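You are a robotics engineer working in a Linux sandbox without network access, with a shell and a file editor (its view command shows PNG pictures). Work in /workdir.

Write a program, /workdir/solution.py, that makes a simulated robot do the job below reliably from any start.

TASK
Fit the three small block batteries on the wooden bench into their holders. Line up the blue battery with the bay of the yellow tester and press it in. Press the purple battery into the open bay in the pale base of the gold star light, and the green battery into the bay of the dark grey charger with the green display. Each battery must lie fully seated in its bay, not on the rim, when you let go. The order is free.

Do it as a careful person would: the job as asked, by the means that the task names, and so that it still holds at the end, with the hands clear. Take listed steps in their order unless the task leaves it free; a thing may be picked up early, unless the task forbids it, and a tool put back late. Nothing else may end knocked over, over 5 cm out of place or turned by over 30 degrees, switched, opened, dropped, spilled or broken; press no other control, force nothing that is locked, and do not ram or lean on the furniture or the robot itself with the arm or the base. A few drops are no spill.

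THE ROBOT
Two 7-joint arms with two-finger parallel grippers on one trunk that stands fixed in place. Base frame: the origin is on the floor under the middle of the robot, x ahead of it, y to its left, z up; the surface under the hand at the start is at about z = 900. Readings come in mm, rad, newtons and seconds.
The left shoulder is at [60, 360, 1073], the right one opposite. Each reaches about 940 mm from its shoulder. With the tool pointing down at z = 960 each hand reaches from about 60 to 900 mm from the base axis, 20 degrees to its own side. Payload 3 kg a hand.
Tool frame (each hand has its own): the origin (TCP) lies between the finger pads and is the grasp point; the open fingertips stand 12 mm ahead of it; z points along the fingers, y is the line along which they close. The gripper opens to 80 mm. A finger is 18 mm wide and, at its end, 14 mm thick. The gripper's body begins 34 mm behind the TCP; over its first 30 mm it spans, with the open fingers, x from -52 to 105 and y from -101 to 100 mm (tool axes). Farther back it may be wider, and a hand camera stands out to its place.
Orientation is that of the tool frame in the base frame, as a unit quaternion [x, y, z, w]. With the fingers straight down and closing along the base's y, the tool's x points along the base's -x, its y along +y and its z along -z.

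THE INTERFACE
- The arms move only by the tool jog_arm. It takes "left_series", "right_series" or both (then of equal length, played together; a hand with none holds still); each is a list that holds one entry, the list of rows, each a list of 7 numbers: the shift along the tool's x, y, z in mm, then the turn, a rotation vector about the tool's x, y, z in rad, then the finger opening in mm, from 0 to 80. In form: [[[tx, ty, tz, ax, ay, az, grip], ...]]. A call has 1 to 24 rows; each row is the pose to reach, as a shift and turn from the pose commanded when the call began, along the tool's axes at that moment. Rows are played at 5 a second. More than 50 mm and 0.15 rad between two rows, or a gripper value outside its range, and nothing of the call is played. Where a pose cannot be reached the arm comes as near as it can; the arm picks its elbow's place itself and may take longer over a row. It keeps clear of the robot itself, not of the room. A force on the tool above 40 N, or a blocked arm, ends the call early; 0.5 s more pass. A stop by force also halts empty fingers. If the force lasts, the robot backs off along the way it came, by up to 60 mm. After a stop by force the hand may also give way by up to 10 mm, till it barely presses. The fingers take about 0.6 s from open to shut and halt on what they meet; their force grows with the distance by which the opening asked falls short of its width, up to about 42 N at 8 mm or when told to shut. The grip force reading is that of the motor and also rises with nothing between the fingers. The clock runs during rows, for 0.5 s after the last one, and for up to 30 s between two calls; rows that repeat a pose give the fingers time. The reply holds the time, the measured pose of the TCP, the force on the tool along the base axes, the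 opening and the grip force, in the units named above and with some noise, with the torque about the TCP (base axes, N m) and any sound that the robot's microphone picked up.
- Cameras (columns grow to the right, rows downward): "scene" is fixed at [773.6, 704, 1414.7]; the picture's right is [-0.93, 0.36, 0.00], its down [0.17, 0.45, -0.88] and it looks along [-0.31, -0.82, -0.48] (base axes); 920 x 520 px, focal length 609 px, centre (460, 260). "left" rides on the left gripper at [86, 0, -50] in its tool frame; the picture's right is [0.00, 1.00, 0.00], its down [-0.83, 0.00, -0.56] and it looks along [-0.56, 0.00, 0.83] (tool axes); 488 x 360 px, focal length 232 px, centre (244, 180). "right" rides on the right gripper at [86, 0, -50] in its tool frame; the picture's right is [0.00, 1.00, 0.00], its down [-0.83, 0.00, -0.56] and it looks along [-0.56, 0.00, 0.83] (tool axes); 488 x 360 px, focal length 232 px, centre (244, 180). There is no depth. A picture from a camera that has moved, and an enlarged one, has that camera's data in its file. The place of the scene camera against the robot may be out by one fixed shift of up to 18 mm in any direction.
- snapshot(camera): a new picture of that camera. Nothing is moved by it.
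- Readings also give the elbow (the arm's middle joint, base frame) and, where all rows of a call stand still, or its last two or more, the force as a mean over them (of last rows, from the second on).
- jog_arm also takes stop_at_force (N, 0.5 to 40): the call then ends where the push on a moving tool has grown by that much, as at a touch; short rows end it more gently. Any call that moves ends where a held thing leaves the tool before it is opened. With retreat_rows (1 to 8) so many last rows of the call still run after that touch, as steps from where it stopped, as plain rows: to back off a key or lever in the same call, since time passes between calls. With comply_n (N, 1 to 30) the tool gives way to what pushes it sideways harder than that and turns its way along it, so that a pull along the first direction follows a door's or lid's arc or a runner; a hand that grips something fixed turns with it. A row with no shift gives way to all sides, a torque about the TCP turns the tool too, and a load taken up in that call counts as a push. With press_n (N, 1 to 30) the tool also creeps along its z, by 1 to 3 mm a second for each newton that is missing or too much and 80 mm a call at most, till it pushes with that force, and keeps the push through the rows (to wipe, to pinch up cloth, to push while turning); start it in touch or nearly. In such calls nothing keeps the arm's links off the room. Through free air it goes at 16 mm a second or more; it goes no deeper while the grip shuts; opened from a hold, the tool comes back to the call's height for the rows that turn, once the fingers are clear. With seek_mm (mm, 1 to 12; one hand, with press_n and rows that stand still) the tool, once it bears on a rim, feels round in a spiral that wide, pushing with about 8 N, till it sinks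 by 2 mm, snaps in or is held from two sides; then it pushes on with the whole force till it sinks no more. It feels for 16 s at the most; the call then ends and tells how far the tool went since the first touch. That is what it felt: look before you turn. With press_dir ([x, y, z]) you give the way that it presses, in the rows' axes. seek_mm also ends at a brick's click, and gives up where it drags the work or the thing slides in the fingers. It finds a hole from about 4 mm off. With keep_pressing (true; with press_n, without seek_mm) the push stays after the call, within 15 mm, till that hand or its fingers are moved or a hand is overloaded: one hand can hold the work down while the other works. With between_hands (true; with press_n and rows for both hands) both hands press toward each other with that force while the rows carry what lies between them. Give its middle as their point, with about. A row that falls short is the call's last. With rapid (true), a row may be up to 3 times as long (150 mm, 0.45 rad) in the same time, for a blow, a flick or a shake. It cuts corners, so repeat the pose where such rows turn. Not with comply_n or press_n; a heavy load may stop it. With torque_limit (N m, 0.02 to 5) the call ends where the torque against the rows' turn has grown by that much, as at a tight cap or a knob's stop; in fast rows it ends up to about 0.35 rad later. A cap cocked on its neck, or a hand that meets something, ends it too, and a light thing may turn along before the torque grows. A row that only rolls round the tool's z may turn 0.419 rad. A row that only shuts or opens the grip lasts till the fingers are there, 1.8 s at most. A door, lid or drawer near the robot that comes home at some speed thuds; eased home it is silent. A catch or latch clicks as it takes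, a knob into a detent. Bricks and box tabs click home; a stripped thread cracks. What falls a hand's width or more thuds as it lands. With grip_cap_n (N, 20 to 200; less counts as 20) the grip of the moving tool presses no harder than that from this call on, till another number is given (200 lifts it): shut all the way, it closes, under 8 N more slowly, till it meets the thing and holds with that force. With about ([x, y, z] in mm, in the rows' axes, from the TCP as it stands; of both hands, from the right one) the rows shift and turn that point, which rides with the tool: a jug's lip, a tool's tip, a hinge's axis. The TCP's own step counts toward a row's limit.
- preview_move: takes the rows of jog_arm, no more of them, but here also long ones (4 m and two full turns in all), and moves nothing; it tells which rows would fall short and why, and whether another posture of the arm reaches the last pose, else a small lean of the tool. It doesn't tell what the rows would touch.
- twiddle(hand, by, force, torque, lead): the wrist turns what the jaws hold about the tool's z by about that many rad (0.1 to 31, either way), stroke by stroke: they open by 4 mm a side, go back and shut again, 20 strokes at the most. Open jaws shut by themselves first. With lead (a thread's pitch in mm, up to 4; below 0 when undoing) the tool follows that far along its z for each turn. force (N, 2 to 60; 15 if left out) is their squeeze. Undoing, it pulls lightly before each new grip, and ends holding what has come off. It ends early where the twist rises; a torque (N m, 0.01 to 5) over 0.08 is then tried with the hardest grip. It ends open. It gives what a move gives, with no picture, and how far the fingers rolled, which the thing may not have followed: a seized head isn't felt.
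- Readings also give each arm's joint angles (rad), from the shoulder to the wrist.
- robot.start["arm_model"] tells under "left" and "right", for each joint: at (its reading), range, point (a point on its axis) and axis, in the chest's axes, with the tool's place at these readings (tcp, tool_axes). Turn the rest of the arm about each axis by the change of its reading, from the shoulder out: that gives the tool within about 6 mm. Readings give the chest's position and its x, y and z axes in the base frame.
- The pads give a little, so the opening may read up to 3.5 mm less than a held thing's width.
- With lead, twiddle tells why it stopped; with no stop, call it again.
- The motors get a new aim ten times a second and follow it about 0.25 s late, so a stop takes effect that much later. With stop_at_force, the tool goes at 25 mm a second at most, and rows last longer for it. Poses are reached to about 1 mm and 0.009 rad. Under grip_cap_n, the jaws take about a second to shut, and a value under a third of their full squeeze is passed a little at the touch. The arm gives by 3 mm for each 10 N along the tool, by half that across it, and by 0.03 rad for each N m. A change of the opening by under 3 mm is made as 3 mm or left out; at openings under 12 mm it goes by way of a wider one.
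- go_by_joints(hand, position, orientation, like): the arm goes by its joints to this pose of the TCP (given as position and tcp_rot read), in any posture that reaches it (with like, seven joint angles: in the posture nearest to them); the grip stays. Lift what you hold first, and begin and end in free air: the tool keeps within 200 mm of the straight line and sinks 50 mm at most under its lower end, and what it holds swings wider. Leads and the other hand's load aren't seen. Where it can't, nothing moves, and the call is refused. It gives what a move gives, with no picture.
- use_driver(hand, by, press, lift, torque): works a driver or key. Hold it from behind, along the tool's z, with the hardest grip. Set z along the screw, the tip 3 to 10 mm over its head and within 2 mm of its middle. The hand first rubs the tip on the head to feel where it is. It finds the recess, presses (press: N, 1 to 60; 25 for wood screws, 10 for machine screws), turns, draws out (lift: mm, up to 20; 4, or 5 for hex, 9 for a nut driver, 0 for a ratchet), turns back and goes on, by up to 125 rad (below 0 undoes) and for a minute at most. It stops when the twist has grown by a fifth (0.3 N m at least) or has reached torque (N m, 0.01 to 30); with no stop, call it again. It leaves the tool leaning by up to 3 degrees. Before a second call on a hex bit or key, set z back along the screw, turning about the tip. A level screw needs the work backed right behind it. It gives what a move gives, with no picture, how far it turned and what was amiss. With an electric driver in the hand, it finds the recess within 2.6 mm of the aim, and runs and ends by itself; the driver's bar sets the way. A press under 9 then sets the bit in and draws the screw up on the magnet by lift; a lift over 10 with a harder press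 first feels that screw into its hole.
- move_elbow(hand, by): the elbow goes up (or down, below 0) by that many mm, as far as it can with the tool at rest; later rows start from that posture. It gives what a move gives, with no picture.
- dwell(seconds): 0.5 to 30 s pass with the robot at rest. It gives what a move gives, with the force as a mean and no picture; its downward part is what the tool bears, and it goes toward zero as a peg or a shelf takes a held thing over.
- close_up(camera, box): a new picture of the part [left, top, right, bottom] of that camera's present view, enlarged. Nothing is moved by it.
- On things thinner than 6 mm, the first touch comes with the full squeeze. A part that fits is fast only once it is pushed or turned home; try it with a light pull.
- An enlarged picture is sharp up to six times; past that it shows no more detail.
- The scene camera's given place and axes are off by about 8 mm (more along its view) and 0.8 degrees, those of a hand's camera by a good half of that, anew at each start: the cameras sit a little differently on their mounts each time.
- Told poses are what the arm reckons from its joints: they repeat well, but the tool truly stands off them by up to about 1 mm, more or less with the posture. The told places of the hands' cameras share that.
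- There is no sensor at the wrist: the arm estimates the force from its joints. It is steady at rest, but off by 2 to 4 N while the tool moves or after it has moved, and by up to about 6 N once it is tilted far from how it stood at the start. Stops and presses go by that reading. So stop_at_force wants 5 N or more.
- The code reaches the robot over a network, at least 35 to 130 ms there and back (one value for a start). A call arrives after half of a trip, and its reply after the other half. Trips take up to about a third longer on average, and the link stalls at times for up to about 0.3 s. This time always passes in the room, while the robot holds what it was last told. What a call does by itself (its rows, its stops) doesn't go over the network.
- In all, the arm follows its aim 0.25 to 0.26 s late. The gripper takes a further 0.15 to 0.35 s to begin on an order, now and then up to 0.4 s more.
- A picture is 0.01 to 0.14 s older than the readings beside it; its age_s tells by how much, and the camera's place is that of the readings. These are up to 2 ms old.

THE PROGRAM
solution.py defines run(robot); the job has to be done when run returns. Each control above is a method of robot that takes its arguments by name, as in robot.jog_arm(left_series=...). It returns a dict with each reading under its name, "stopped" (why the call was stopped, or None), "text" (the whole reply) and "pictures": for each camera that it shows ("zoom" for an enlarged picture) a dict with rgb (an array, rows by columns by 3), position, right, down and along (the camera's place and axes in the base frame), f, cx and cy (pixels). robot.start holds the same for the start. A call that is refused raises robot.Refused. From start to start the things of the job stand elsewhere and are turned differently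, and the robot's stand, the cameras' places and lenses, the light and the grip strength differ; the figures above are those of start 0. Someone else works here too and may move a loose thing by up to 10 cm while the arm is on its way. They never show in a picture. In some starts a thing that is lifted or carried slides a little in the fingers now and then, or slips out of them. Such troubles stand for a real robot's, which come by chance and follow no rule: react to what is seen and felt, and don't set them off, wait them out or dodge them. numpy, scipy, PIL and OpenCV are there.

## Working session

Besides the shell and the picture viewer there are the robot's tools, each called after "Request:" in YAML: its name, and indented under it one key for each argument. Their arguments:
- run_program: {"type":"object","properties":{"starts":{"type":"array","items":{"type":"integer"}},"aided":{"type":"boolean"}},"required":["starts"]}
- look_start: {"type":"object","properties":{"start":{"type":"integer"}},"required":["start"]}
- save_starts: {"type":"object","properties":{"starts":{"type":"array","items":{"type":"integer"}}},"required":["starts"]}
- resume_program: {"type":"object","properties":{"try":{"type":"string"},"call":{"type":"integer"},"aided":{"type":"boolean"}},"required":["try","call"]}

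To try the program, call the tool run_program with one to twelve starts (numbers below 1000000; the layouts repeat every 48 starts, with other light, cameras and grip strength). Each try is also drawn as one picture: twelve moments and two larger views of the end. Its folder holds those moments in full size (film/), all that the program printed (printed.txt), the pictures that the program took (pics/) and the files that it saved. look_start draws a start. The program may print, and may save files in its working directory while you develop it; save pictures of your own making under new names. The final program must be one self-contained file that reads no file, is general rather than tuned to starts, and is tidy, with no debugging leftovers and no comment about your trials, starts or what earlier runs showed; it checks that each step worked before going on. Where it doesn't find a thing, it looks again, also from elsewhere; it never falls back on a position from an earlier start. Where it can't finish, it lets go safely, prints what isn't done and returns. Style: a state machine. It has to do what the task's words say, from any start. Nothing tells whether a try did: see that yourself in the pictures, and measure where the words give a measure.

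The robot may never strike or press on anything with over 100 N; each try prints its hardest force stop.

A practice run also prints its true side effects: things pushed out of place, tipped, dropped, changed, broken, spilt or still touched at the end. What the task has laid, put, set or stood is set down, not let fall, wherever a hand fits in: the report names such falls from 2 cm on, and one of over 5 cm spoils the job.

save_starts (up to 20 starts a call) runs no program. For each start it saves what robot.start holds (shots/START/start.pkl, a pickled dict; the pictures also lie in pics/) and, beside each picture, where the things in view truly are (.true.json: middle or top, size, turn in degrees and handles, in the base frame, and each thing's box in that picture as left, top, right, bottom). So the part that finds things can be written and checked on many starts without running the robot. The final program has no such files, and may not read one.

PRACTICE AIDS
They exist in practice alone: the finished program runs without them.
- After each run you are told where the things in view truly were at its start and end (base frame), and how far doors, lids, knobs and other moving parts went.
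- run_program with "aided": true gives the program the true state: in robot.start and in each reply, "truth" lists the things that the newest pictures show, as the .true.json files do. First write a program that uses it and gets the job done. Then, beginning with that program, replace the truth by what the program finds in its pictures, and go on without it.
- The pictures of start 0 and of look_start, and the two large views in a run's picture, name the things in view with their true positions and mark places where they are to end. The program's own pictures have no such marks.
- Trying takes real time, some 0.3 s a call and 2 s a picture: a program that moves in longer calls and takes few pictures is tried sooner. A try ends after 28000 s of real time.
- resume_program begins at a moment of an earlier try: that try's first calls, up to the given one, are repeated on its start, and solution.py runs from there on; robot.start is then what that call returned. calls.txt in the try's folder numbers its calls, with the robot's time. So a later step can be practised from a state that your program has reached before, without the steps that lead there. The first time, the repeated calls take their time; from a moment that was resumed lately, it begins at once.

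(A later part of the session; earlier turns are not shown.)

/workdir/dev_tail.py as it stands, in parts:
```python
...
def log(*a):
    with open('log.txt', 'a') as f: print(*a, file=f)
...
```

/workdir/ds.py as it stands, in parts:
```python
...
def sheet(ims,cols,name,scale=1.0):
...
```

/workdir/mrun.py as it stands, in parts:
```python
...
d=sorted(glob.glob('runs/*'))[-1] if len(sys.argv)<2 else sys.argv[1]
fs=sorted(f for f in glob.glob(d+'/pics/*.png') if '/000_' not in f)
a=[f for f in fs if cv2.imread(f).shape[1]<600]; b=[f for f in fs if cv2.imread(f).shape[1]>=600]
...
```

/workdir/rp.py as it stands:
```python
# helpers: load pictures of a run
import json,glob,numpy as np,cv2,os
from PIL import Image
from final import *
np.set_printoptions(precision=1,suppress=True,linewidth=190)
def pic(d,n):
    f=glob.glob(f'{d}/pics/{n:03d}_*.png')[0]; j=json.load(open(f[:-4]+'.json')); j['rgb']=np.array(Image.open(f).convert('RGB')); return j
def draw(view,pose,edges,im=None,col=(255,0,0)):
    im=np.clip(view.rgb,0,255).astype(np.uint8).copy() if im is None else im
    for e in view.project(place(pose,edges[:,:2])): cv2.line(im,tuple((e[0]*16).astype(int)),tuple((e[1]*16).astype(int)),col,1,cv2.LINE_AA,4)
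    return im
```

Request:
run_program:
  starts: [5,26,17]

```text
start 5: the program ran to its end; ended at 1262 s after 688 calls; force stops 0; side effects: none; picture: runs/027_start5/film.png
truly, at the start (base frame, mm): rechargeable battery middle [649.0, 292.0, 908.0], turned 28.0 degrees; battery tester bay top [853.0, 150.0, 930.0], turned -90.0 degrees; rechargeable battery middle [533.0, -251.0, 908.0], turned 108.0 degrees; star light battery bay top [843.0, -345.0, 922.0], turned -90.0 degrees; rechargeable battery middle [676.0, 9.0, 908.0], turned -172.0 degrees; battery charger bay top [830.0, -60.0, 932.0], turned -90.0 degrees; battery tester test key middle [762.0, 150.0, 931.0], slid to -0.0 (shut 0.0, open 2.0); battery tester middle [808.0, 150.0, 921.0], turned -90.0 degrees; bubble machine power switch middle [938.0, 410.0, 1103.0], slid to -0.0 (shut 0.0, open 2.0); bubble wand wheel middle [873.0, 470.0, 1060.0], turned to 0.0 degrees (shut 0.0, open 360.0); bubble mix beaker middle [618.0, 550.0, 970.0], turned 180.0 degrees; bubble feed cup middle [843.0, 470.0, 951.0], turned 180.0 degrees; hire bench first drawer middle [701.0, 342.0, 797.0], slid to 0.0 (shut 0.0, open 320.0); battery charger middle [810.0, -60.0, 922.0], turned -90.0 degrees
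truly, at the end (base frame, mm): rechargeable battery middle [855.0, 148.0, 939.0], turned -90.0 degrees; battery tester bay top [854.0, 148.0, 930.0], turned -91.0 degrees; rechargeable battery middle [843.0, -347.0, 931.0], turned -90.0 degrees; star light battery bay top [843.0, -347.0, 922.0], turned -90.0 degrees; rechargeable battery middle [831.0, -61.0, 941.0], turned -90.0 degrees; battery charger bay top [830.0, -61.0, 932.0], turned -91.0 degrees; bubble mix beaker middle [618.0, 550.0, 970.0], turned 180.0 degrees
truly, parts that move: battery tester test key slides from 0 (shut) to 2 (open) mm: -0 at the start, -0 to -0 on the way, -0 at the end; bubble machine power switch slides from 0 (shut) to 2 (open) mm: -0 at the start, -0 to -0 on the way, -0 at the end; bubble wand wheel turns from 0 (shut) to 360 (open) degrees: 0 at the start, 0 to 0 on the way, 0 at the end; hire bench first drawer slides from 0 (shut) to 320 (open) mm: 0 at the start, 0 to 0 on the way, 0 at the end; star light battery lid turns from 0 (shut) to 85 (open) degrees: 85 at the start, 85 to 85 on the way, 85 at the end; star marquee light power switch slides from 0 (shut) to 2 (open) mm: -0 at the start, -0 to -0 on the way, -0 at the end; hire bench second drawer slides from 0 (shut) to 320 (open) mm: 0 at the start, 0 to 0 on the way, 0 at the end; mirror ball globe turns from 0 (shut) to 360 (open) degrees: -0 at the start, -0 to -0 on the way, -0 at the end

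start 26: the program ran to its end; ended at 1222 s after 681 calls; force stops 3, the hardest at 50 N; side effects: battery tester was pushed out of place; picture: runs/027_start26/film.png
truly, at the start (base frame, mm): rechargeable battery middle [626.0, 272.0, 908.0], turned 69.0 degrees; battery tester bay top [803.0, 150.0, 930.0], turned -90.0 degrees; rechargeable battery middle [552.0, -409.0, 908.0], turned -145.0 degrees; star light battery bay top [793.0, -345.0, 922.0], turned -90.0 degrees; rechargeable battery middle [550.0, -54.0, 908.0], turned 1.0 degrees; battery charger bay top [780.0, -60.0, 932.0], turned -90.0 degrees; battery tester test key middle [712.0, 150.0, 931.0], slid to -0.0 (shut 0.0, open 2.0); battery tester middle [758.0, 150.0, 921.0], turned -90.0 degrees; star light battery lid middle [830.0, -345.0, 954.0], turned to 85.0 degrees (shut 0.0, open 85.0); bubble wand wheel middle [823.0, 470.0, 1060.0], turned to 0.0 degrees (shut 0.0, open 360.0); bubble machine power switch middle [888.0, 410.0, 1103.0], slid to -0.0 (shut 0.0, open 2.0); star marquee light middle [828.0, -380.0, 1075.0], turned -90.0 degrees; hire bench second drawer middle [651.0, -193.0, 797.0], slid to 0.0 (shut 0.0, open 320.0); battery charger middle [760.0, -60.0, 922.0], turned -90.0 degrees; star marquee light power switch middle [783.0, -440.0, 923.0], slid to -0.0 (shut 0.0, open 2.0); bubble mix beaker middle [568.0, 550.0, 970.0], turned 180.0 degrees
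truly, at the end (base frame, mm): rechargeable battery middle [668.0, 153.0, 939.0], turned -87.0 degrees; battery tester bay top [667.0, 153.0, 930.0], turned -88.0 degrees; rechargeable battery middle [793.0, -347.0, 931.0], turned -89.0 degrees; star light battery bay top [793.0, -348.0, 922.0], turned -89.0 degrees; rechargeable battery middle [782.0, -66.0, 941.0], turned -93.0 degrees; battery charger bay top [782.0, -65.0, 932.0], turned -93.0 degrees; bubble mix beaker middle [568.0, 550.0, 970.0], turned 180.0 degrees; battery tester test key middle [576.0, 150.0, 931.0], slid to -0.0 (shut 0.0, open 2.0); battery tester middle [622.0, 152.0, 921.0], turned -88.0 degrees; bubble wand wheel middle [823.0, 470.0, 1060.0], turned to 0.0 degrees (shut 0.0, open 360.0); star marquee light power switch middle [784.0, -443.0, 923.0], slid to -0.0 (shut 0.0, open 2.0); bubble feed cup middle [793.0, 470.0, 951.0], turned 180.0 degrees; star marquee light middle [828.0, -382.0, 1075.0], turned -89.0 degrees; bubble machine power switch middle [888.0, 410.0, 1103.0], slid to -0.0 (shut 0.0, open 2.0); star light battery lid middle [830.0, -347.0, 954.0], turned to 85.0 degrees (shut 0.0, open 85.0)
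truly, parts that move: battery tester test key slides from 0 (shut) to 2 (open) mm: -0 at the start, -0 to -0 on the way, -0 at the end; star light battery lid turns from 0 (shut) to 85 (open) degrees: 85 at the start, 85 to 85 on the way, 85 at the end; bubble wand wheel turns from 0 (shut) to 360 (open) degrees: 0 at the start, 0 to 0 on the way, 0 at the end; bubble machine power switch slides from 0 (shut) to 2 (open) mm: -0 at the start, -0 to -0 on the way, -0 at the end; hire bench second drawer slides from 0 (shut) to 320 (open) mm: 0 at the start, 0 to 0 on the way, 0 at the end; star marquee light power switch slides from 0 (shut) to 2 (open) mm: -0 at the start, -0 to -0 on the way, -0 at the end

start 17: the program ran to its end; ended at 1122 s after 553 calls; force stops 0; side effects: none; picture: runs/027_start17/film.png
truly, at the start (base frame, mm): rechargeable battery middle [581.0, -27.0, 908.0], turned -71.0 degrees; battery tester bay top [853.0, 200.0, 930.0], turned -90.0 degrees; rechargeable battery middle [612.0, -249.0, 908.0], turned 4.0 degrees; star light battery bay top [843.0, -295.0, 922.0], turned -90.0 degrees; rechargeable battery middle [594.0, -123.0, 908.0], turned -178.0 degrees; battery charger bay top [830.0, -10.0, 932.0], turned -90.0 degrees; battery tester test key middle [762.0, 200.0, 931.0], slid to -0.0 (shut 0.0, open 2.0); battery tester middle [808.0, 200.0, 921.0], turned -90.0 degrees; star marquee light power switch middle [833.0, -390.0, 923.0], slid to -0.0 (shut 0.0, open 2.0); battery charger middle [810.0, -10.0, 922.0], turned -90.0 degrees; star marquee light middle [878.0, -330.0, 1075.0], turned -90.0 degrees; star light battery lid middle [881.0, -295.0, 954.0], turned to 85.0 degrees (shut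 0.0, open 85.0); bubble wand wheel middle [873.0, 520.0, 1060.0], turned to 0.0 degrees (shut 0.0, open 360.0)
truly, at the end (base frame, mm): rechargeable battery middle [854.0, 198.0, 939.0], turned -90.0 degrees; battery tester bay top [854.0, 199.0, 930.0], turned -91.0 degrees; rechargeable battery middle [842.0, -276.0, 934.0], turned -94.0 degrees; star light battery bay top [844.0, -276.0, 922.0], turned -94.0 degrees; rechargeable battery middle [831.0, -13.0, 941.0], turned -90.0 degrees; battery charger bay top [831.0, -12.0, 932.0], turned -92.0 degrees; battery tester test key middle [763.0, 200.0, 931.0], slid to -0.0 (shut 0.0, open 2.0)
truly, parts that move: battery tester test key slides from 0 (shut) to 2 (open) mm: -0 at the start, -0 to -0 on the way, -0 at the end; star marquee light power switch slides from 0 (shut) to 2 (open) mm: -0 at the start, -0 to -0 on the way, -0 at the end; star light battery lid turns from 0 (shut) to 85 (open) degrees: 85 at the start, 85 to 85 on the way, 85 at the end; bubble wand wheel turns from 0 (shut) to 360 (open) degrees: 0 at the start, 0 to 0 on the way, 0 at the end; hire bench second drawer slides from 0 (shut) to 320 (open) mm: 0 at the start, 0 to 0 on the way, 0 at the end; mirror ball globe turns from 0 (shut) to 360 (open) degrees: -0 at the start, -0 to -0 on the way, -0 at the end
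```

```bash
cd /workdir; cat sm.py; python sm.py 'runs/027_start26' 9000
```

```text
# condensed logs: python sm.py 'runs/014_*'
import sys,glob,re
A={'survey':'SURVEY','choose':'','locate':'L','plan':'P','approach':'A','pick_up':'G','lay_out':'lay','set_down':'set','carry':'C','line_up':'line','insert':'ins','check':'chk','review':'|rev','withdraw':'w','recover':'REC','abort':'ABORT','finish':'fin'}
for d in sorted(glob.glob(sys.argv[1])):
    out=[]; col=None; last=None
    for l in open(d+'/log.txt'):
        w=l.split()
        if not w: continue
        t=None
        if w[0]=='==':
            if w[1] not in('choose','survey','finish','review') and w[2]!=col: col=w[2]; out.append('|'+col.upper())
            t=A.get(w[1],w[1])
        elif w[0]=='HINDERED': t='<'+l.strip()[9:60].replace('Hindered','')+'>'
        elif w[0]=='PREVIEW': t='pv'
        elif w[0]=='STOP': t='(stop)'
        elif w[0]=='CRASH': t='CRASH'
        elif w[0] in('bat','bay','cal') and w[1]=='None': t=w[0]+'?'
        elif w[0]=='seated' and w[1]=='False': t='notseated'
        elif w[0]=='UNTWIST': t='u'
        if t and not(t==last=='pv'): out.append(t)
        if t: last=t
    s=' '.join(out); nu=out.count('u'); s=s.replace(' u ',' ').replace(' u ',' ')+' u%d'%nu
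    s=s.replace('L P A G lay set w ','LAY ').replace('L P A G C line ins chk','FIT').replace('L chk','ok')
    s=re.sub(r'(( \S+){1,8}?)\1{2,}',r' {\1 }*',s)
    print(d.split('/')[-1],s[:int(sys.argv[2]) if len(sys.argv)>2 else 700])
027_start26 SURVEY |BLUE LAY L P A G C REC w L LAY L P A G lay (stop) <('stopped in row 9 (left hand): the held th> REC w LAY L P A G lay (stop) <('stopped in row 22 (left hand): the held t> REC w L P A G lay (stop) <('stopped in row 14 (left hand): the held t> REC w L P A G C (stop) <('stopped in row 7 (left hand): the held th> REC w L L P A G C REC { w L P A bat? }* G lay (stop) <('stopped in row 15 (left hand): the force > REC lay (stop) <('stopped in row 7 (left hand): the force o> REC lay (stop) <('stopped in row 7 (left hand): the force o> REC set (stop) w FIT |GREEN LAY L P A G C REC w L bay? LAY L P A G lay (stop) <('stopped in row 17 (right hand): the held > REC w L P A G lay set (stop) w L P A G C REC { w L bat? L P A bat? }* bat? G w L bat? L P A bat? bat? G w L P A bat? G lay set (stop) w FIT |PURPLE L P A G lay set (stop) w L P A G C REC w L P A G C REC w ok notseated P A G lay set (stop) w L P pv A G lay set w FIT |rev fin u3
```

```bash
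cd /workdir; grep -n "XX drop\|STOP" runs/027_start26/log.txt | cut -c1-150; n=$(grep -n "XX drop blue" runs/027_start26/log.txt | tail -1 | cut -d: -f1); sed -n "$n,+75p" runs/027_start26/log.txt | cut -c1-170
```

```text
31:XX drop blue 120
56:   STOP stopped in row 9 (left hand): the held thing left the tool; the commanded pose is now the measured one [582.1, 294.4, 932.8] [-1.9, 0.2, 2.
80:   STOP stopped in row 22 (left hand): the held thing left the tool; the commanded pose is now the measured one [586.7, 148.6, 931.8] [-0.4, 0.6, 2
94:   STOP stopped in row 14 (left hand): the held thing left the tool; the commanded pose is now the measured one [593.1, 153.6, 929.8] [-0.7, 0.7, 1
109:   STOP stopped in row 7 (left hand): the held thing left the tool; the commanded pose is now the measured one [641.4, 153.1, 972.7] [-1.4, 2.6, 1
126:XX drop blue 20
153:   STOP stopped in row 15 (left hand): the force on the tool passed its limit at 40 N (the readings are from after the stop); the commanded pose i
157:   STOP stopped in row 7 (left hand): the force on the tool passed its limit at 50 N (the readings are from after the stop); the commanded pose is
161:   STOP stopped in row 7 (left hand): the force on the tool passed its limit at 46 N (the readings are from after the stop); the commanded pose is
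165:   STOP stopped in row 5 (left hand): the force on the tool changed by as much as was asked; the commanded pose now lies on the row's line, as far
212:XX drop green 88
237:   STOP stopped in row 17 (right hand): the held thing left the tool; the commanded pose is now the measured one [588.0, -92.2, 940.5] [-2.0, -1.1
251:   STOP stopped in row 11 (right hand): the force on the tool changed by as much as was asked; the commanded pose now lies on the row's line, as f
265:XX drop green 15
320:   STOP stopped in row 7 (left hand): the force on the tool changed by as much as was asked; the commanded pose now lies on the row's line, as far
354:   STOP stopped in row 10 (right hand): the force on the tool changed by as much as was asked; the commanded pose now lies on the row's line, as f
368:XX drop purple 38
383:XX drop purple 4
399:   STOP stopped in row 11 (right hand): the force on the tool changed by as much as was asked; the commanded pose now lies on the row's line, as f
XX drop blue 20
== recover blue left [782.9 150.9 987.2   0.5  42. ] [-0.1  0.6  0.4  1.7 -1.2  0.3 -1.9]
== withdraw blue left [782.9 150.9 987.2   0.5  42. ] [-0.1  0.6  0.4  1.7 -1.2  0.3 -1.9]
== locate blue left [ 782.9  150.9 1017.2    0.5   42. ] [-0.1  0.5  0.4  1.8 -1.1  0.4 -2. ]
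   bat [775.9 153.2 953.6] yaw 90.4 sl 0.6 h 90.5 
== plan blue left [ 722.1  168.2 1050.3  -16.3   20. ] [ 0.1  0.3  0.2  1.9 -0.1  0.7 -3.1]
   grip left (0, 1, 42, 11.9, 7, 0, 0) for_bay True cpu 0.0
== approach blue left [ 722.1  168.2 1050.3  -16.3   20. ] [ 0.1  0.3  0.2  1.9 -0.1  0.7 -3.1]
   bat [779.9 154.  953.9] yaw -90.0 sl 0.6 h 41.9 
   bat None  guess [779.9 154.  953.9] yaw -90.0 sl 0.6
== withdraw blue left [780.3 154.5 972.   -0.1  42. ] [ 0.4  0.5 -0.2  1.8 -0.7  0.1 -2.2]
== locate blue left [ 780.3  154.5 1002.    -0.1   42. ] [ 0.4  0.5 -0.2  1.8 -0.7  0.2 -2.2]
   bat [775.6 153.6 953.7] yaw 90.3 sl 0.9 h 90.1 
== plan blue left [ 718.8  171.4 1050.   -15.8   20.1] [ 0.   0.3  0.3  1.9 -0.1  0.6 -3.1]
   grip left (0, 1, 42, 11.9, 7, 0, 0) for_bay True cpu 0.0
== approach blue left [ 718.8  171.4 1050.   -15.8   20.1] [ 0.   0.3  0.3  1.9 -0.1  0.6 -3.1]
   bat None  guess [775.6 153.6 953.7] yaw -89.7 sl 0.9
== withdraw blue left [ 775.3  153.8 1002.5    0.2   41.9] [ 0.4  0.5 -0.1  1.8 -0.8  0.2 -2.2]
== locate blue left [ 775.3  153.8 1032.5    0.2   41.9] [ 0.3  0.4 -0.1  1.8 -0.7  0.2 -2.2]
   bat [775.3 153.4 953.4] yaw 90.3 sl 1.0 h 90.2 
== plan blue left [ 714.5  170.8 1049.8  -15.9   20. ] [-0.   0.3  0.3  1.9 -0.2  0.6 -3. ]
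   grip left (0, 1, 5, 3, 7, 0, 0) for_bay False cpu 0.6
== approach blue left [ 714.5  170.8 1049.8  -15.9   20. ] [-0.   0.3  0.3  1.9 -0.2  0.6 -3. ]
   bat None  guess [775.3 153.4 953.4] yaw -89.7 sl 1.0
== pick_up blue left [775.3 151.4 960.9   0.3   5. ] [ 0.1  0.7  0.3  1.4 -0.2  1.  -2.7]
   width 42.9 42.7
== lay_out blue left [775.3 151.4 960.9   0.3   5. ] [ 0.1  0.7  0.3  1.4 -0.2  1.  -2.7]
   STOP stopped in row 15 (left hand): the force on the tool passed its limit at 40 N (the readings are from after the stop); the commanded pose is now the measured one [
   HINDERED Hindered('stopped in row 15 (left hand): the force on the tool passed its limit at 40 N (the readings are from after the stop); the commanded pose is now the 
== recover blue left [603.9 148.4 952.4   1.    6.8] [ 0.   0.2  0.3  2.2 -0.2  0.7 -2.6]
== lay_out blue left [603.9 148.4 952.4   1.    6.8] [ 0.   0.2  0.3  2.2 -0.2  0.7 -2.6]
   STOP stopped in row 7 (left hand): the force on the tool passed its limit at 50 N (the readings are from after the stop); the commanded pose is now the measured one [6
   HINDERED Hindered('stopped in row 7 (left hand): the force on the tool passed its limit at 50 N (the readings are from after the stop); the commanded pose is now the m
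== recover blue left [600.8 150.7 951.6   0.    7.1] [ 0.   0.2  0.4  2.2 -0.2  0.6 -2.6]
== lay_out blue left [600.8 150.7 951.6   0.    7.1] [ 0.   0.2  0.4  2.2 -0.2  0.6 -2.6]
   STOP stopped in row 7 (left hand): the force on the tool passed its limit at 46 N (the readings are from after the stop); the commanded pose is now the measured one [6
   HINDERED Hindered('stopped in row 7 (left hand): the force on the tool passed its limit at 46 N (the readings are from after the stop); the commanded pose is now the m
== recover blue left [600.6 150.9 951.5   0.4   7.4] [ 0.   0.2  0.4  2.2 -0.2  0.6 -2.6]
== set_down blue left [600.6 150.9 951.5   0.4   7.4] [ 0.   0.2  0.4  2.2 -0.2  0.6 -2.6]
   STOP stopped in row 5 (left hand): the force on the tool changed by as much as was asked; the commanded pose now lies on the row's line, as far along as the tool got [
== withdraw blue left [600.5 150.3 952.    0.3   7.5] [ 0.   0.2  0.3  2.2 -0.2  0.7 -2.6]
== locate blue left [600.5 150.3 982.    0.3   7.5] [ 0.   0.2  0.4  2.2 -0.2  0.7 -2.6]
   bay [666.2 156.8 930.2] yaw -86.9 sl 0.0 
   bat [602.6 148.7 936.3] yaw 91.2 sl 0.6 h 107.5 
== plan blue left [ 542.5  174.8 1050.   -21.2   20. ] [ 0.1 -0.2  0.3  2.5  0.1  0.5 -3.2]
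   grip left (0, 1, 42, 11.9, 7, 0, 0) for_bay True cpu 0.0
== approach blue left [ 542.5  174.8 1050.   -21.2   20. ] [ 0.1 -0.2  0.3  2.5  0.1  0.5 -3.2]
   bat [603.3 148.8 936. ] yaw -88.9 sl 0.5 h 42.3 
   bat [603.3 149.2 935.5] yaw -89.0 sl 0.2 h 12.3 
== pick_up blue left [602.7 149.  954.5   1.2  42.1] [-0.4  0.2  0.8  2.3 -1.7  0.4 -1.3]
   width 42.9 42.2
== carry blue left [602.7 149.  954.5   1.2  42.1] [-0.4  0.2  0.8  2.3 -1.7  0.3 -1.3]
   bay [666.6 157.1 930.5] yaw -86.8 sl 0.0 
== line_up blue left [541.  151.9 973.9   3.   41.8] [-0.4 -0.   0.8  2.5 -1.6  0.2 -1.3]
   bay [667.  157.  930.5] yaw -87.2 sl 0.0 
   bat [631.9 157.2 953.7] yaw -87.0 sl 0.6 h 13.3 
== insert blue left [631.8 157.1 973.7   3.5  41.9] [-0.4  0.2  0.7  2.2 -1.6  0.4 -1.4]
   press [666.9, 155.1, 957.4] [-0.6, 4.0, 12.7] 42.9
   bat [667.5 156.7 937.1] yaw -86.6 sl 2.0 h 13.8 
   seated True [ 1.8  0.5 -1.6]
== check blue left [667.4 156.6 987.7   3.4  41.9] [-0.4  0.3  0.8  2.1 -1.5  0.4 -1.5]
   bat [668.  156.9 938.4] yaw -87.0 sl 1.9 h 46.2 
   seated True [ 1.6  1.  -0.3]
== choose blue left [636.  155.9 991.4   2.9  41.9] [-0.4  0.2  0.8  2.2 -1.5  0.4 -1.5]
== locate green left [636.  155.9 991.4   2.9  41.9] [-0.4  0.2  0.8  2.2 -1.5  0.4 -1.5]
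   bat [548.5 -54.  908.3] yaw 1.0 sl 0.9 h 135.8 
== plan green right [ 511.1  -85.3 1050.3   31.    19.7] [ 0.6 -0.2 -0.1  2.4 -0.   0.5 -3.1]
   grip right (1, -1, 0, 3, 7, 0, 0) for_bay False cpu 0.8
== approach green right [ 511.1  -85.3 1050.3   31.    19.7] [ 0.6 -0.2 -0.1  2.4 -0.   0.5 -3.1]
   bat [548.1 -53.5 907.6] yaw 1.1 sl 0.7 h 33.6 
== pick_up green right [548.1 -53.5 914.4   1.1   0. ] [ 0.7  0.3 -0.1  2.1  0.   0.7 -2.6]
   width 25.4 41.7
== lay_out green right [548.1 -53.5 914.4   1.1   0. ] [ 0.7  0.3 -0.1  2.1  0.1  0.7 -2.6]
== set_down green right [574.8 -55.  927.4 -89.8   0. ] [ 0.8  0.3 -0.3  2.   0.1  0.8 -1.1]
== withdraw green right [574.8 -55.  914.3 -89.8   0. ] [ 0.8  0.4 -0.3  2.   0.1  0.8 -1.1]
== locate green right [574.8 -55.  944.3 -89.8   0. ] [ 0.8  0.3 -0.3  2.   0.1  0.8 -1.1]
```

```bash
cd /workdir; ls runs/027_start26/pics | grep png | tr '\n' ' ' | cut -c1-2000; cat > ps.py <<'P'
# python ps.py run first last [cols] : sheet of a run's pictures numbered first..last
import sys
from rp import *; from ds import sheet
d=sys.argv[1]; a,b=int(sys.argv[2]),int(sys.argv[3]); cols=int(sys.argv[4]) if len(sys.argv)>4 else 4
ims=[]
for f in sorted(glob.glob(d+'/pics/*.png')):
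    n=int(os.path.basename(f).split('_')[0])
    if a<=n<=b:
        im=np.array(Image.open(f).convert('RGB')); w=1400//cols; im=cv2.resize(im,(w,w*360//488),interpolation=cv2.INTER_AREA)
        cv2.putText(im,os.path.basename(f)[:5],(3,14),0,0.5,(255,255,0),1); ims.append(im)
sheet(ims,cols,'a.png')
P
python ps.py runs/027_start26 205 275
```

```text
000_left.png 000_right.png 000_scene.png 006_left.png 007_zoom.png 008_zoom.png 017_right.png 018_zoom.png 022_right.png 030_left.png 031_zoom.png 038_zoom.png 055_left.png 056_zoom.png 061_zoom.png 064_zoom.png 066_zoom.png 071_zoom.png 088_left.png 092_left.png 093_zoom.png 097_zoom.png 115_left.png 116_zoom.png 122_zoom.png 134_left.png 135_zoom.png 140_zoom.png 153_left.png 154_zoom.png 160_zoom.png 178_left.png 179_zoom.png 184_zoom.png 197_left.png 198_zoom.png 202_zoom.png 205_zoom.png 207_zoom.png 219_left.png 223_left.png 224_zoom.png 228_zoom.png 231_zoom.png 233_zoom.png 238_zoom.png 252_left.png 253_zoom.png 257_zoom.png 260_zoom.png 265_left.png 266_zoom.png 271_zoom.png 275_left.png 276_zoom.png 281_zoom.png 298_left.png 299_zoom.png 300_zoom.png 304_zoom.png 307_zoom.png 311_zoom.png 313_zoom.png 319_zoom.png 323_zoom.png 330_right.png 331_zoom.png 335_zoom.png 349_right.png 350_zoom.png 354_zoom.png 357_zoom.png 361_zoom.png 369_right.png 370_zoom.png 373_right.png 374_zoom.png 380_zoom.png 394_right.png 395_zoom.png 400_zoom.png 415_right.png 416_zoom.png 421_zoom.png 439_right.png 440_zoom.png 444_zoom.png 447_zoom.png 451_zoom.png 459_right.png 460_zoom.png 463_right.png 464_zoom.png 468_zoom.png 472_right.png 473_zoom.png 477_right.png 478_zoom.png 482_zoom.png 486_right.png 487_zoom.png 490_right.png 491_zoom.png 499_zoom.png 502_zoom.png 512_right.png 513_zoom.png 516_right.png 517_zoom.png 526_zoom.png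 529_zoom.png 538_right.png 539_zoom.png 549_zoom.png 563_right.png 564_zoom.png 569_zoom.png 572_zoom.png 576_zoom.png 578_zoom.png 583_zoom.png 587_zoom.png 593_right.png 594_zoom.png 600_zoom.png 613_right.png 614_zoom.png 618_zoom.png 621_zoom.png 623_zoom.png 627_zoom.png 637_right.png 638_zoom.png 642_zoom.png 645_zoom.png 647_zoom.png 651_zoom.png 660_right.png 661_zoom.png 663_zoom.png 668_zoom.png 680_right.png 681_zoom.png 688_zoom.png 702_right.png 703_zoom.png 707_zoom.png 710_zoom.png 714_zoom.png 716_zoom.png 722_zoom.png 726_zoom.p
```

View /workdir/v/a.png

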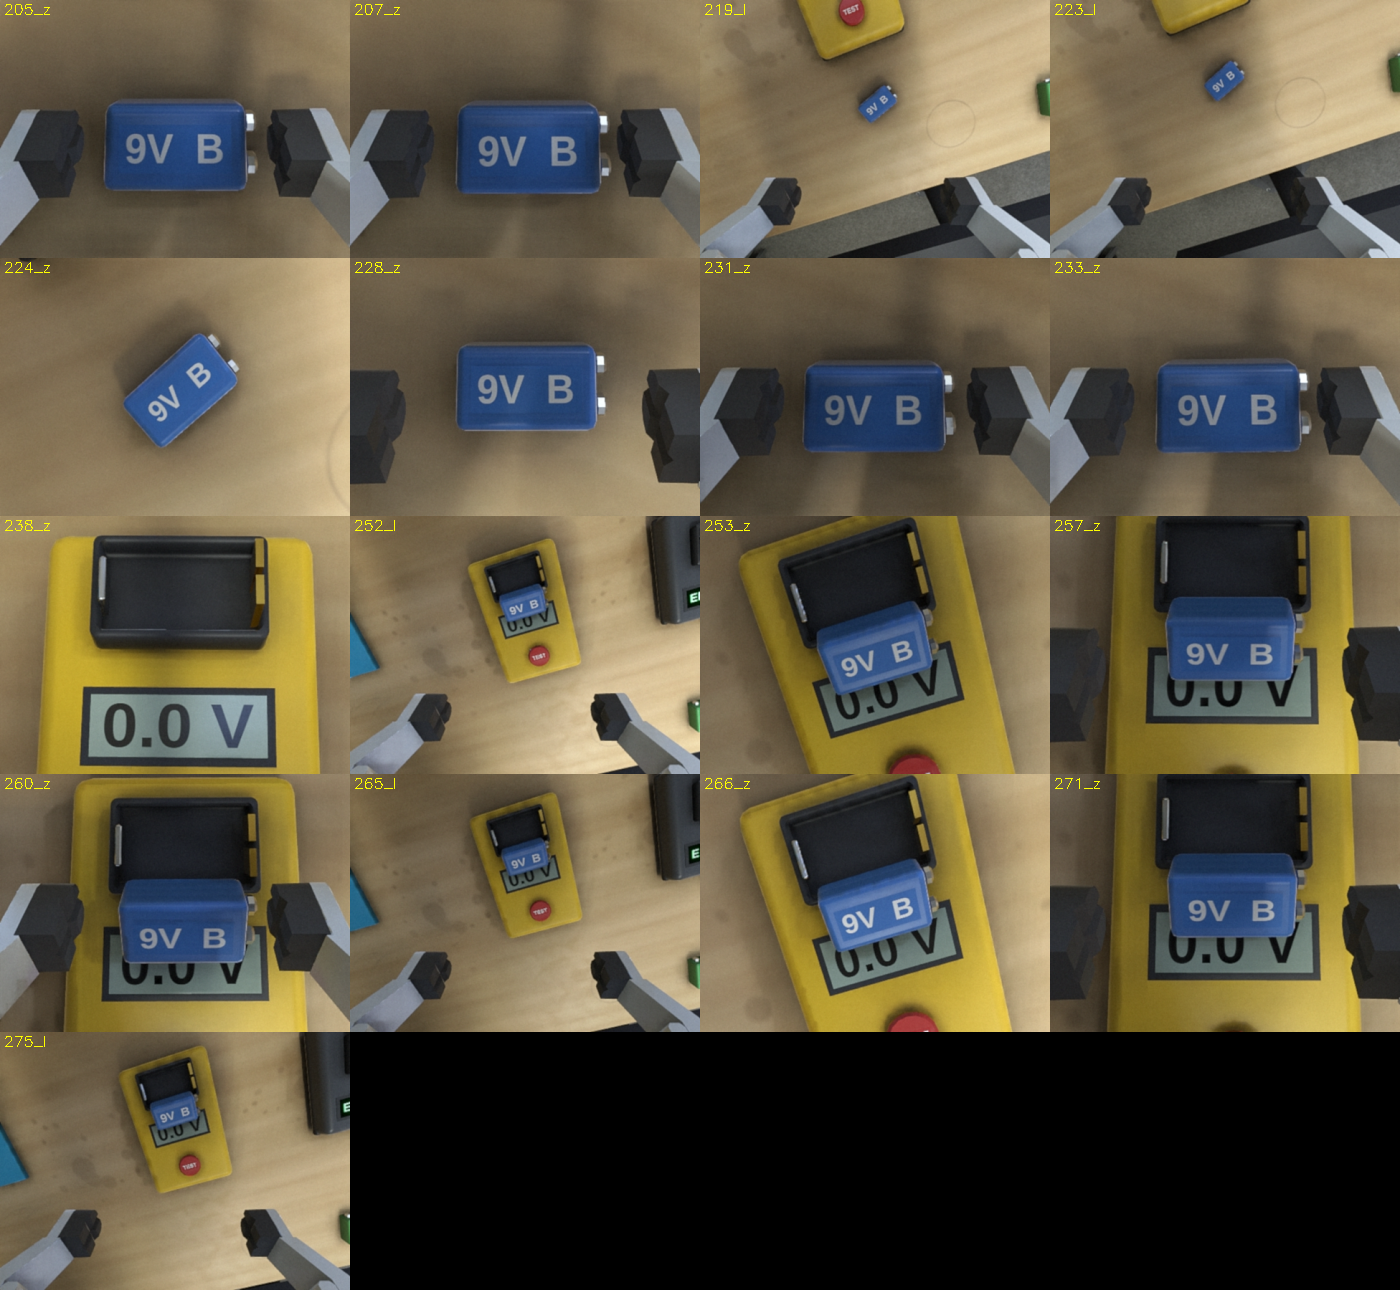

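```bash
cd /workdir; python sm.py 'runs/027_start17' 3000;  python sm.py 'runs/027_start5' 3000; n=$(grep -n "XX drop purple" runs/027_start17/log.txt | tail -1 | cut -d: -f1); sed -n "$n,\$p" runs/027_start17/log.txt | cut -c1-130 | sed 's/\] \[.*//' | head -120
```

```text
027_start17 SURVEY |BLUE L P A G C REC w L P A G C REC w ok notseated P A G lay set w FIT |GREEN LAY L P A G C REC w L bay? P A G lay set w LAY LAY L P A G C REC { w L bat? L P A bat? }* bat? G w L bat? L P A bat? bat? G w L bat? L P A bat? G lay (stop) <('stopped in row 5 (left hand): the held th> REC w L L bat? L bat? P A G lay set w FIT |PURPLE LAY L P A G C REC w L P A G C REC w ok notseated P A G w L bay? chk |rev fin u1
027_start5 SURVEY |BLUE L P A G lay (stop) <('stopped in row 14 (left hand): the held t> REC w L L P A G C REC w L P A G C REC w ok notseated P A G C (stop) <('stopped in row 6 (left hand): the held th> REC w L L bat? L bat? P A bat? G lay set w L P A G lay (stop) <('stopped in row 5 (left hand): the held th> REC w { LAY }* L P A G lay (stop) <('stopped in row 10 (left hand): the held t> REC w L P A G lay (stop) <('stopped in row 8 (left hand): the held th> REC w LAY FIT |GREEN LAY L P A G C (stop) <('stopped in row 6 (right hand): the held t> REC w L L P A G C REC w L bat? L bat? P A bat? G lay set w L P A G C REC w L bat? L bat? P A G lay set w L P A G C (stop) <('stopped in row 9 (right hand): the held t> REC w L P A G C (stop) <('stopped in row 5 (right hand): the held t> REC w FIT |PURPLE LAY L P A G C REC w L LAY LAY L P A G C REC w ok notseated P A G lay set w FIT |rev fin u2
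XX drop purple 4
== recover purple right [ 837.3 -295.5  978.6    0.5   42. 
== withdraw purple right [ 837.3 -295.5  978.6    0.5   42. 
== locate purple right [ 837.3 -295.5 1008.6    0.5   42. 
   bat [ 837.5 -295.3  940.6] yaw 88.5 sl 2.2 h 103.2 
== check purple right [ 773.7 -300.5 1050.1    4.9   20.3
   bat [ 838.8 -295.3  939.5] yaw -91.3 sl 3.7 h 37.0 
   seated False [ 2.8 -2.3  9.8]
== plan purple right [ 810.2 -294.1  983.3    0.2   41.9
   grip right (0, 1, 42, 11.9, 7, 0, 0) for_bay True cpu 0.0
== approach purple right [ 450. -380. 1190. -180.    0.
   bat [ 841.1 -295.9  939. ] yaw -92.0 sl 3.7 h 42.4 
   bat [ 842.  -295.   940.4] yaw -91.5 sl 4.1 h 11.0 
   bat [ 842.  -295.2  940.9] yaw -91.5 sl 4.7 h 11.4 
== pick_up purple right [ 842.  -295.2  959.5   -1.5   42. 
   width 57.0 0.0
== withdraw purple right [ 842.  -295.2  959.5   -1.5   42. 
== locate purple right [ 842.  -295.2  989.5   -1.5   42. 
   bay None guess [ 848.3 -277.5  922.7] yaw -98.0 sl 0.0
   bat [ 839.4 -273.9  934.8] yaw 84.5 sl 2.3 h 109.2 
== check purple right [ 778.9 -300.3 1050.2    5.    19.9
   bat [ 842.  -273.8  930.7] yaw -94.1 sl 1.4 h 46.9 
   seated True [-1.3 -6.8 -0.2]
== choose purple right [ 818.7 -273.2  984.4   -8.    41.8
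== review purple right [ 818.7 -273.2  984.4   -8.    41.8
== choose blue left [ 790.4  212.8 1050.   -11.4   20. 
== finish blue left [ 790.4  212.8 1050.   -11.4   20. 
```

```bash
cd /workdir; ls runs/027_start17/pics | grep png | tail -14 | tr '\n' ' '; python ps.py runs/027_start17 $(ls runs/027_start17/pics | grep png | tail -11 | head -1 | cut -c1-3) $(ls runs/027_start17/pics | grep png | tail -3 | head -1 | cut -c1-3) 3
```

```text
549_zoom.png 553_zoom.png 566_right.png 567_zoom.png 569_zoom.png 576_zoom.png 579_zoom.png 581_zoom.png 592_right.png 593_zoom.png 594_zoom.png 596_zoom.png 602_right.png 609_left.png 
```

View /workdir/v/a.png

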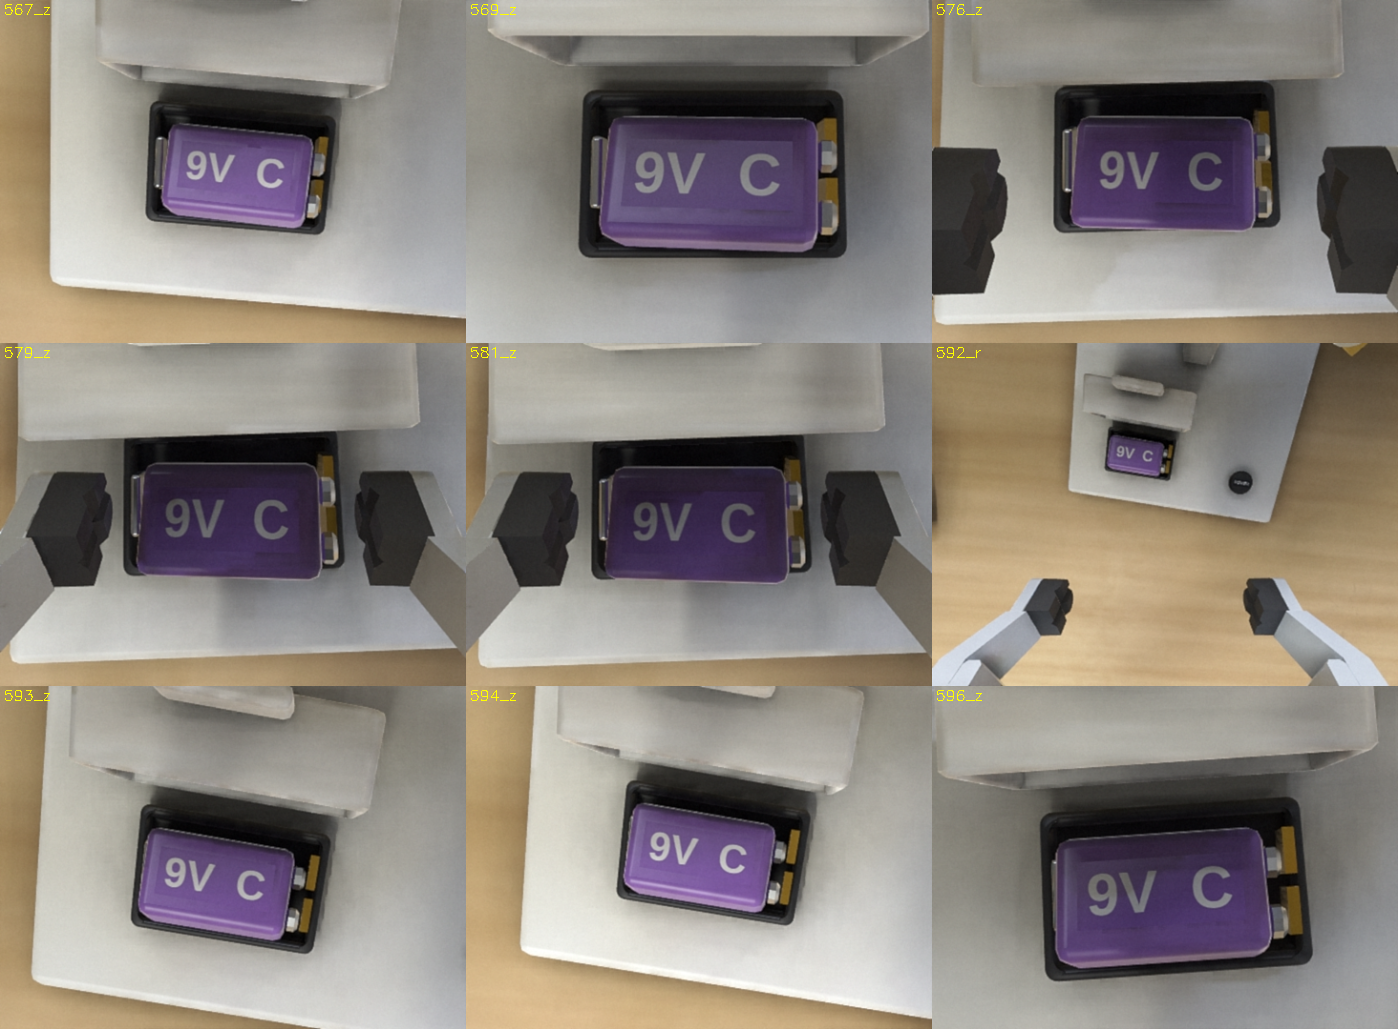

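```bash
cd /workdir; python - <<'P'
import glob,collections
C=collections.Counter(); N=collections.Counter(); per=[]
for f in sorted(glob.glob('runs/0[12]*/log.txt')):
    st=None; k=0
    for l in open(f):
        w=l.split()
        if w and w[0]=='==': st=w[1]; N[st]+=1
        if 'HINDERED' in l and ('held t' in l or 'slipped' in l): C[st]+=1; k+=1
        if 'STOP' in l and 'held t' in l and st in('insert','set_down'): print(f,st,l[:200])
    per.append(k)
print(C,{k:N[k] for k in('lay_out','carry','line_up','insert')}); print(per)
P
cat x_press.py; grep -h "XX\|press" runs/025_*/log.txt | cut -c1-160
```

```text
runs/017_start219/log.txt insert    STOP stopped in row 4 (left hand): the held thing left the tool; the commanded pose is now the measured one [829.6, 41.5, 979.7] [-1.3, 1.5, -0.5] 22.8 clock: 240.6 left_position: [829.6, 41.5, 979
Counter({'lay_out': 32, 'carry': 16, 'insert': 1, 'withdraw': 1, 'line_up': 1}) {'lay_out': 298, 'carry': 418, 'line_up': 135, 'insert': 114}
[0, 0, 0, 0, 0, 0, 0, 0, 0, 0, 0, 0, 0, 0, 0, 0, 1, 0, 1, 0, 0, 0, 0, 1, 0, 0, 0, 1, 0, 0, 0, 0, 6, 4, 3, 0, 0, 0, 0, 4, 0, 0, 0, 4, 0, 0, 4, 0, 2, 6, 0, 0, 1, 5, 8]

_c3 = Hand.call
def _call3(self, control, steps, **o):
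    r = _c3(self, control, steps, **o)
    t = r['text']
    if 'press_n' in o or any(w in t.lower() for w in ('click', 'sound', 'thud', 'snap', 'heard')):
        log('XX text', ' | '.join(l for l in t.split('\n') if not l.startswith(('left_', 'right_', 'chest', 'clock')))[:300])
    return r
Hand.call = _call3
_press = Hand.press_down; _ins = Job.insert; _check = Job.check
MODE = {}
def mode(job):
    k = {853150: 0, 903150: 1, 803150: 2}[int(round(job.bays['blue'][0, 3] - 3, -1) + 3) * 1000 + int(round(job.bays['blue'][1, 3], -1))]
    return [dict(blue='none', green='pull', purple='pull'), dict(blue='tip', green='tip', purple='tip'), dict(blue='4', green='4', purple='4')][k][job.colour]
def insert(self):
    m = mode(self); log('XX mode', m)
    def press(hand, force):
        if m in ('none', 'tip'): return
        _press(hand, 4 if m == '4' else force)
        if m == 'pull':
            up = hand.tool[2, :3]
            for k in range(4):
                r = _call(hand, hand.robot.jog_arm, [np.r_[up * 1.2, 0, 0, 0]] * 3); log('XX pull', r[hand.side + '_position'], r[hand.side + '_force'], r['stopped'])
            _call(hand, hand.robot.jog_arm, [np.r_[-up * 4.2, 0, 0, 0]] * 3); _press(hand, force)
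    Hand.press_down = press
    r = _ins(self); Hand.press_down = _press
    if m == 'tip' and r.__name__ == 'check':
        hand = self.hand; hand.grip(12)
        hand.move(hand.wound([*place(self.bays[self.colour], SEAT)[:2], self.bays[self.colour][2, 3] + 16.5 + 15 + 3, hand.stance[3], 42]))
        hand.press_down(15); hand.move(raised(hand.stance, 20)); hand.grip(60)
    return r
Job.insert = insert
XX mode 4
   press [803.6, 149.7, 957.9] [-1.8, 2.9, 3.0] 43.3
XX text left joints allow a turn about the tool's z of: [1.396, -5.585]
XX mode 4
   press [781.4, -59.5, 961.7] [-1.5, -2.4, 3.2] 42.9
XX text right joints allow a turn about the tool's z of: [5.411, -1.745]
XX mode 4
   press [794.2, -344.1, 949.2] [-1.9, -2.8, 3.2] 43.3
XX text right joints allow a turn about the tool's z of: [6.109, -1.571]
XX mode tip
   press [902.7, 151.9, 962.9] [-1.8, 0.5, 14.5] 12.3
XX text left joints allow a turn about the tool's z of: [1.396, -5.236]
XX mode tip
   press [879.6, -57.4, 965.6] [-1.5, -2.8, 14.5] 11.6
XX text right joints allow a turn about the tool's z of: [5.236, -1.396]
XX mode tip
   press [893.1, -342.6, 955.6] [2.0, -1.2, 14.4] 12.2
XX text right joints allow a turn about the tool's z of: [5.934, -1.222]
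XX mode none
XX mode pull
   press [830.2, -59.3, 959.9] [-1.0, -0.7, 11.0] 43.0
XX text right joints allow a turn about the tool's z of: [5.236, -1.745]
XX pull [830.1, -59.2, 959.9] [-0.5, 0.0, 5.4] None
XX pull [830.2, -59.2, 959.9] [-0.5, 0.3, 3.8] None
XX pull [830.2, -59.2, 959.9] [0.1, 0.5, 2.0] None
XX pull [830.2, -59.3, 960.0] [0.0, 0.5, 0.2] None
   press [830.1, -58.9, 959.8] [-0.8, -0.8, 11.1] 43.0
XX text right joints allow a turn about the tool's z of: [5.236, -1.745]
XX mode pull
   press [844.4, -345.0, 949.9] [0.3, 1.0, 11.7] 43.0
XX text right joints allow a turn about the tool's z of: [6.109, -1.396]
XX pull [843.9, -345.1, 950.0] [1.0, 1.3, 3.0] None
XX pull [843.9, -345.0, 950.0] [1.6, 1.0, 2.3] None
XX pull [843.9, -345.1, 950.2] [1.3, 0.9, 0.3] None
XX pull [843.7, -344.9, 951.1] [1.3, 1.0, -1.1] None
   press [844.3, -344.9, 949.9] [1.0, 0.0, 11.7] 43.0
XX text right joints allow a turn about the tool's z of: [6.109, -1.396]
```

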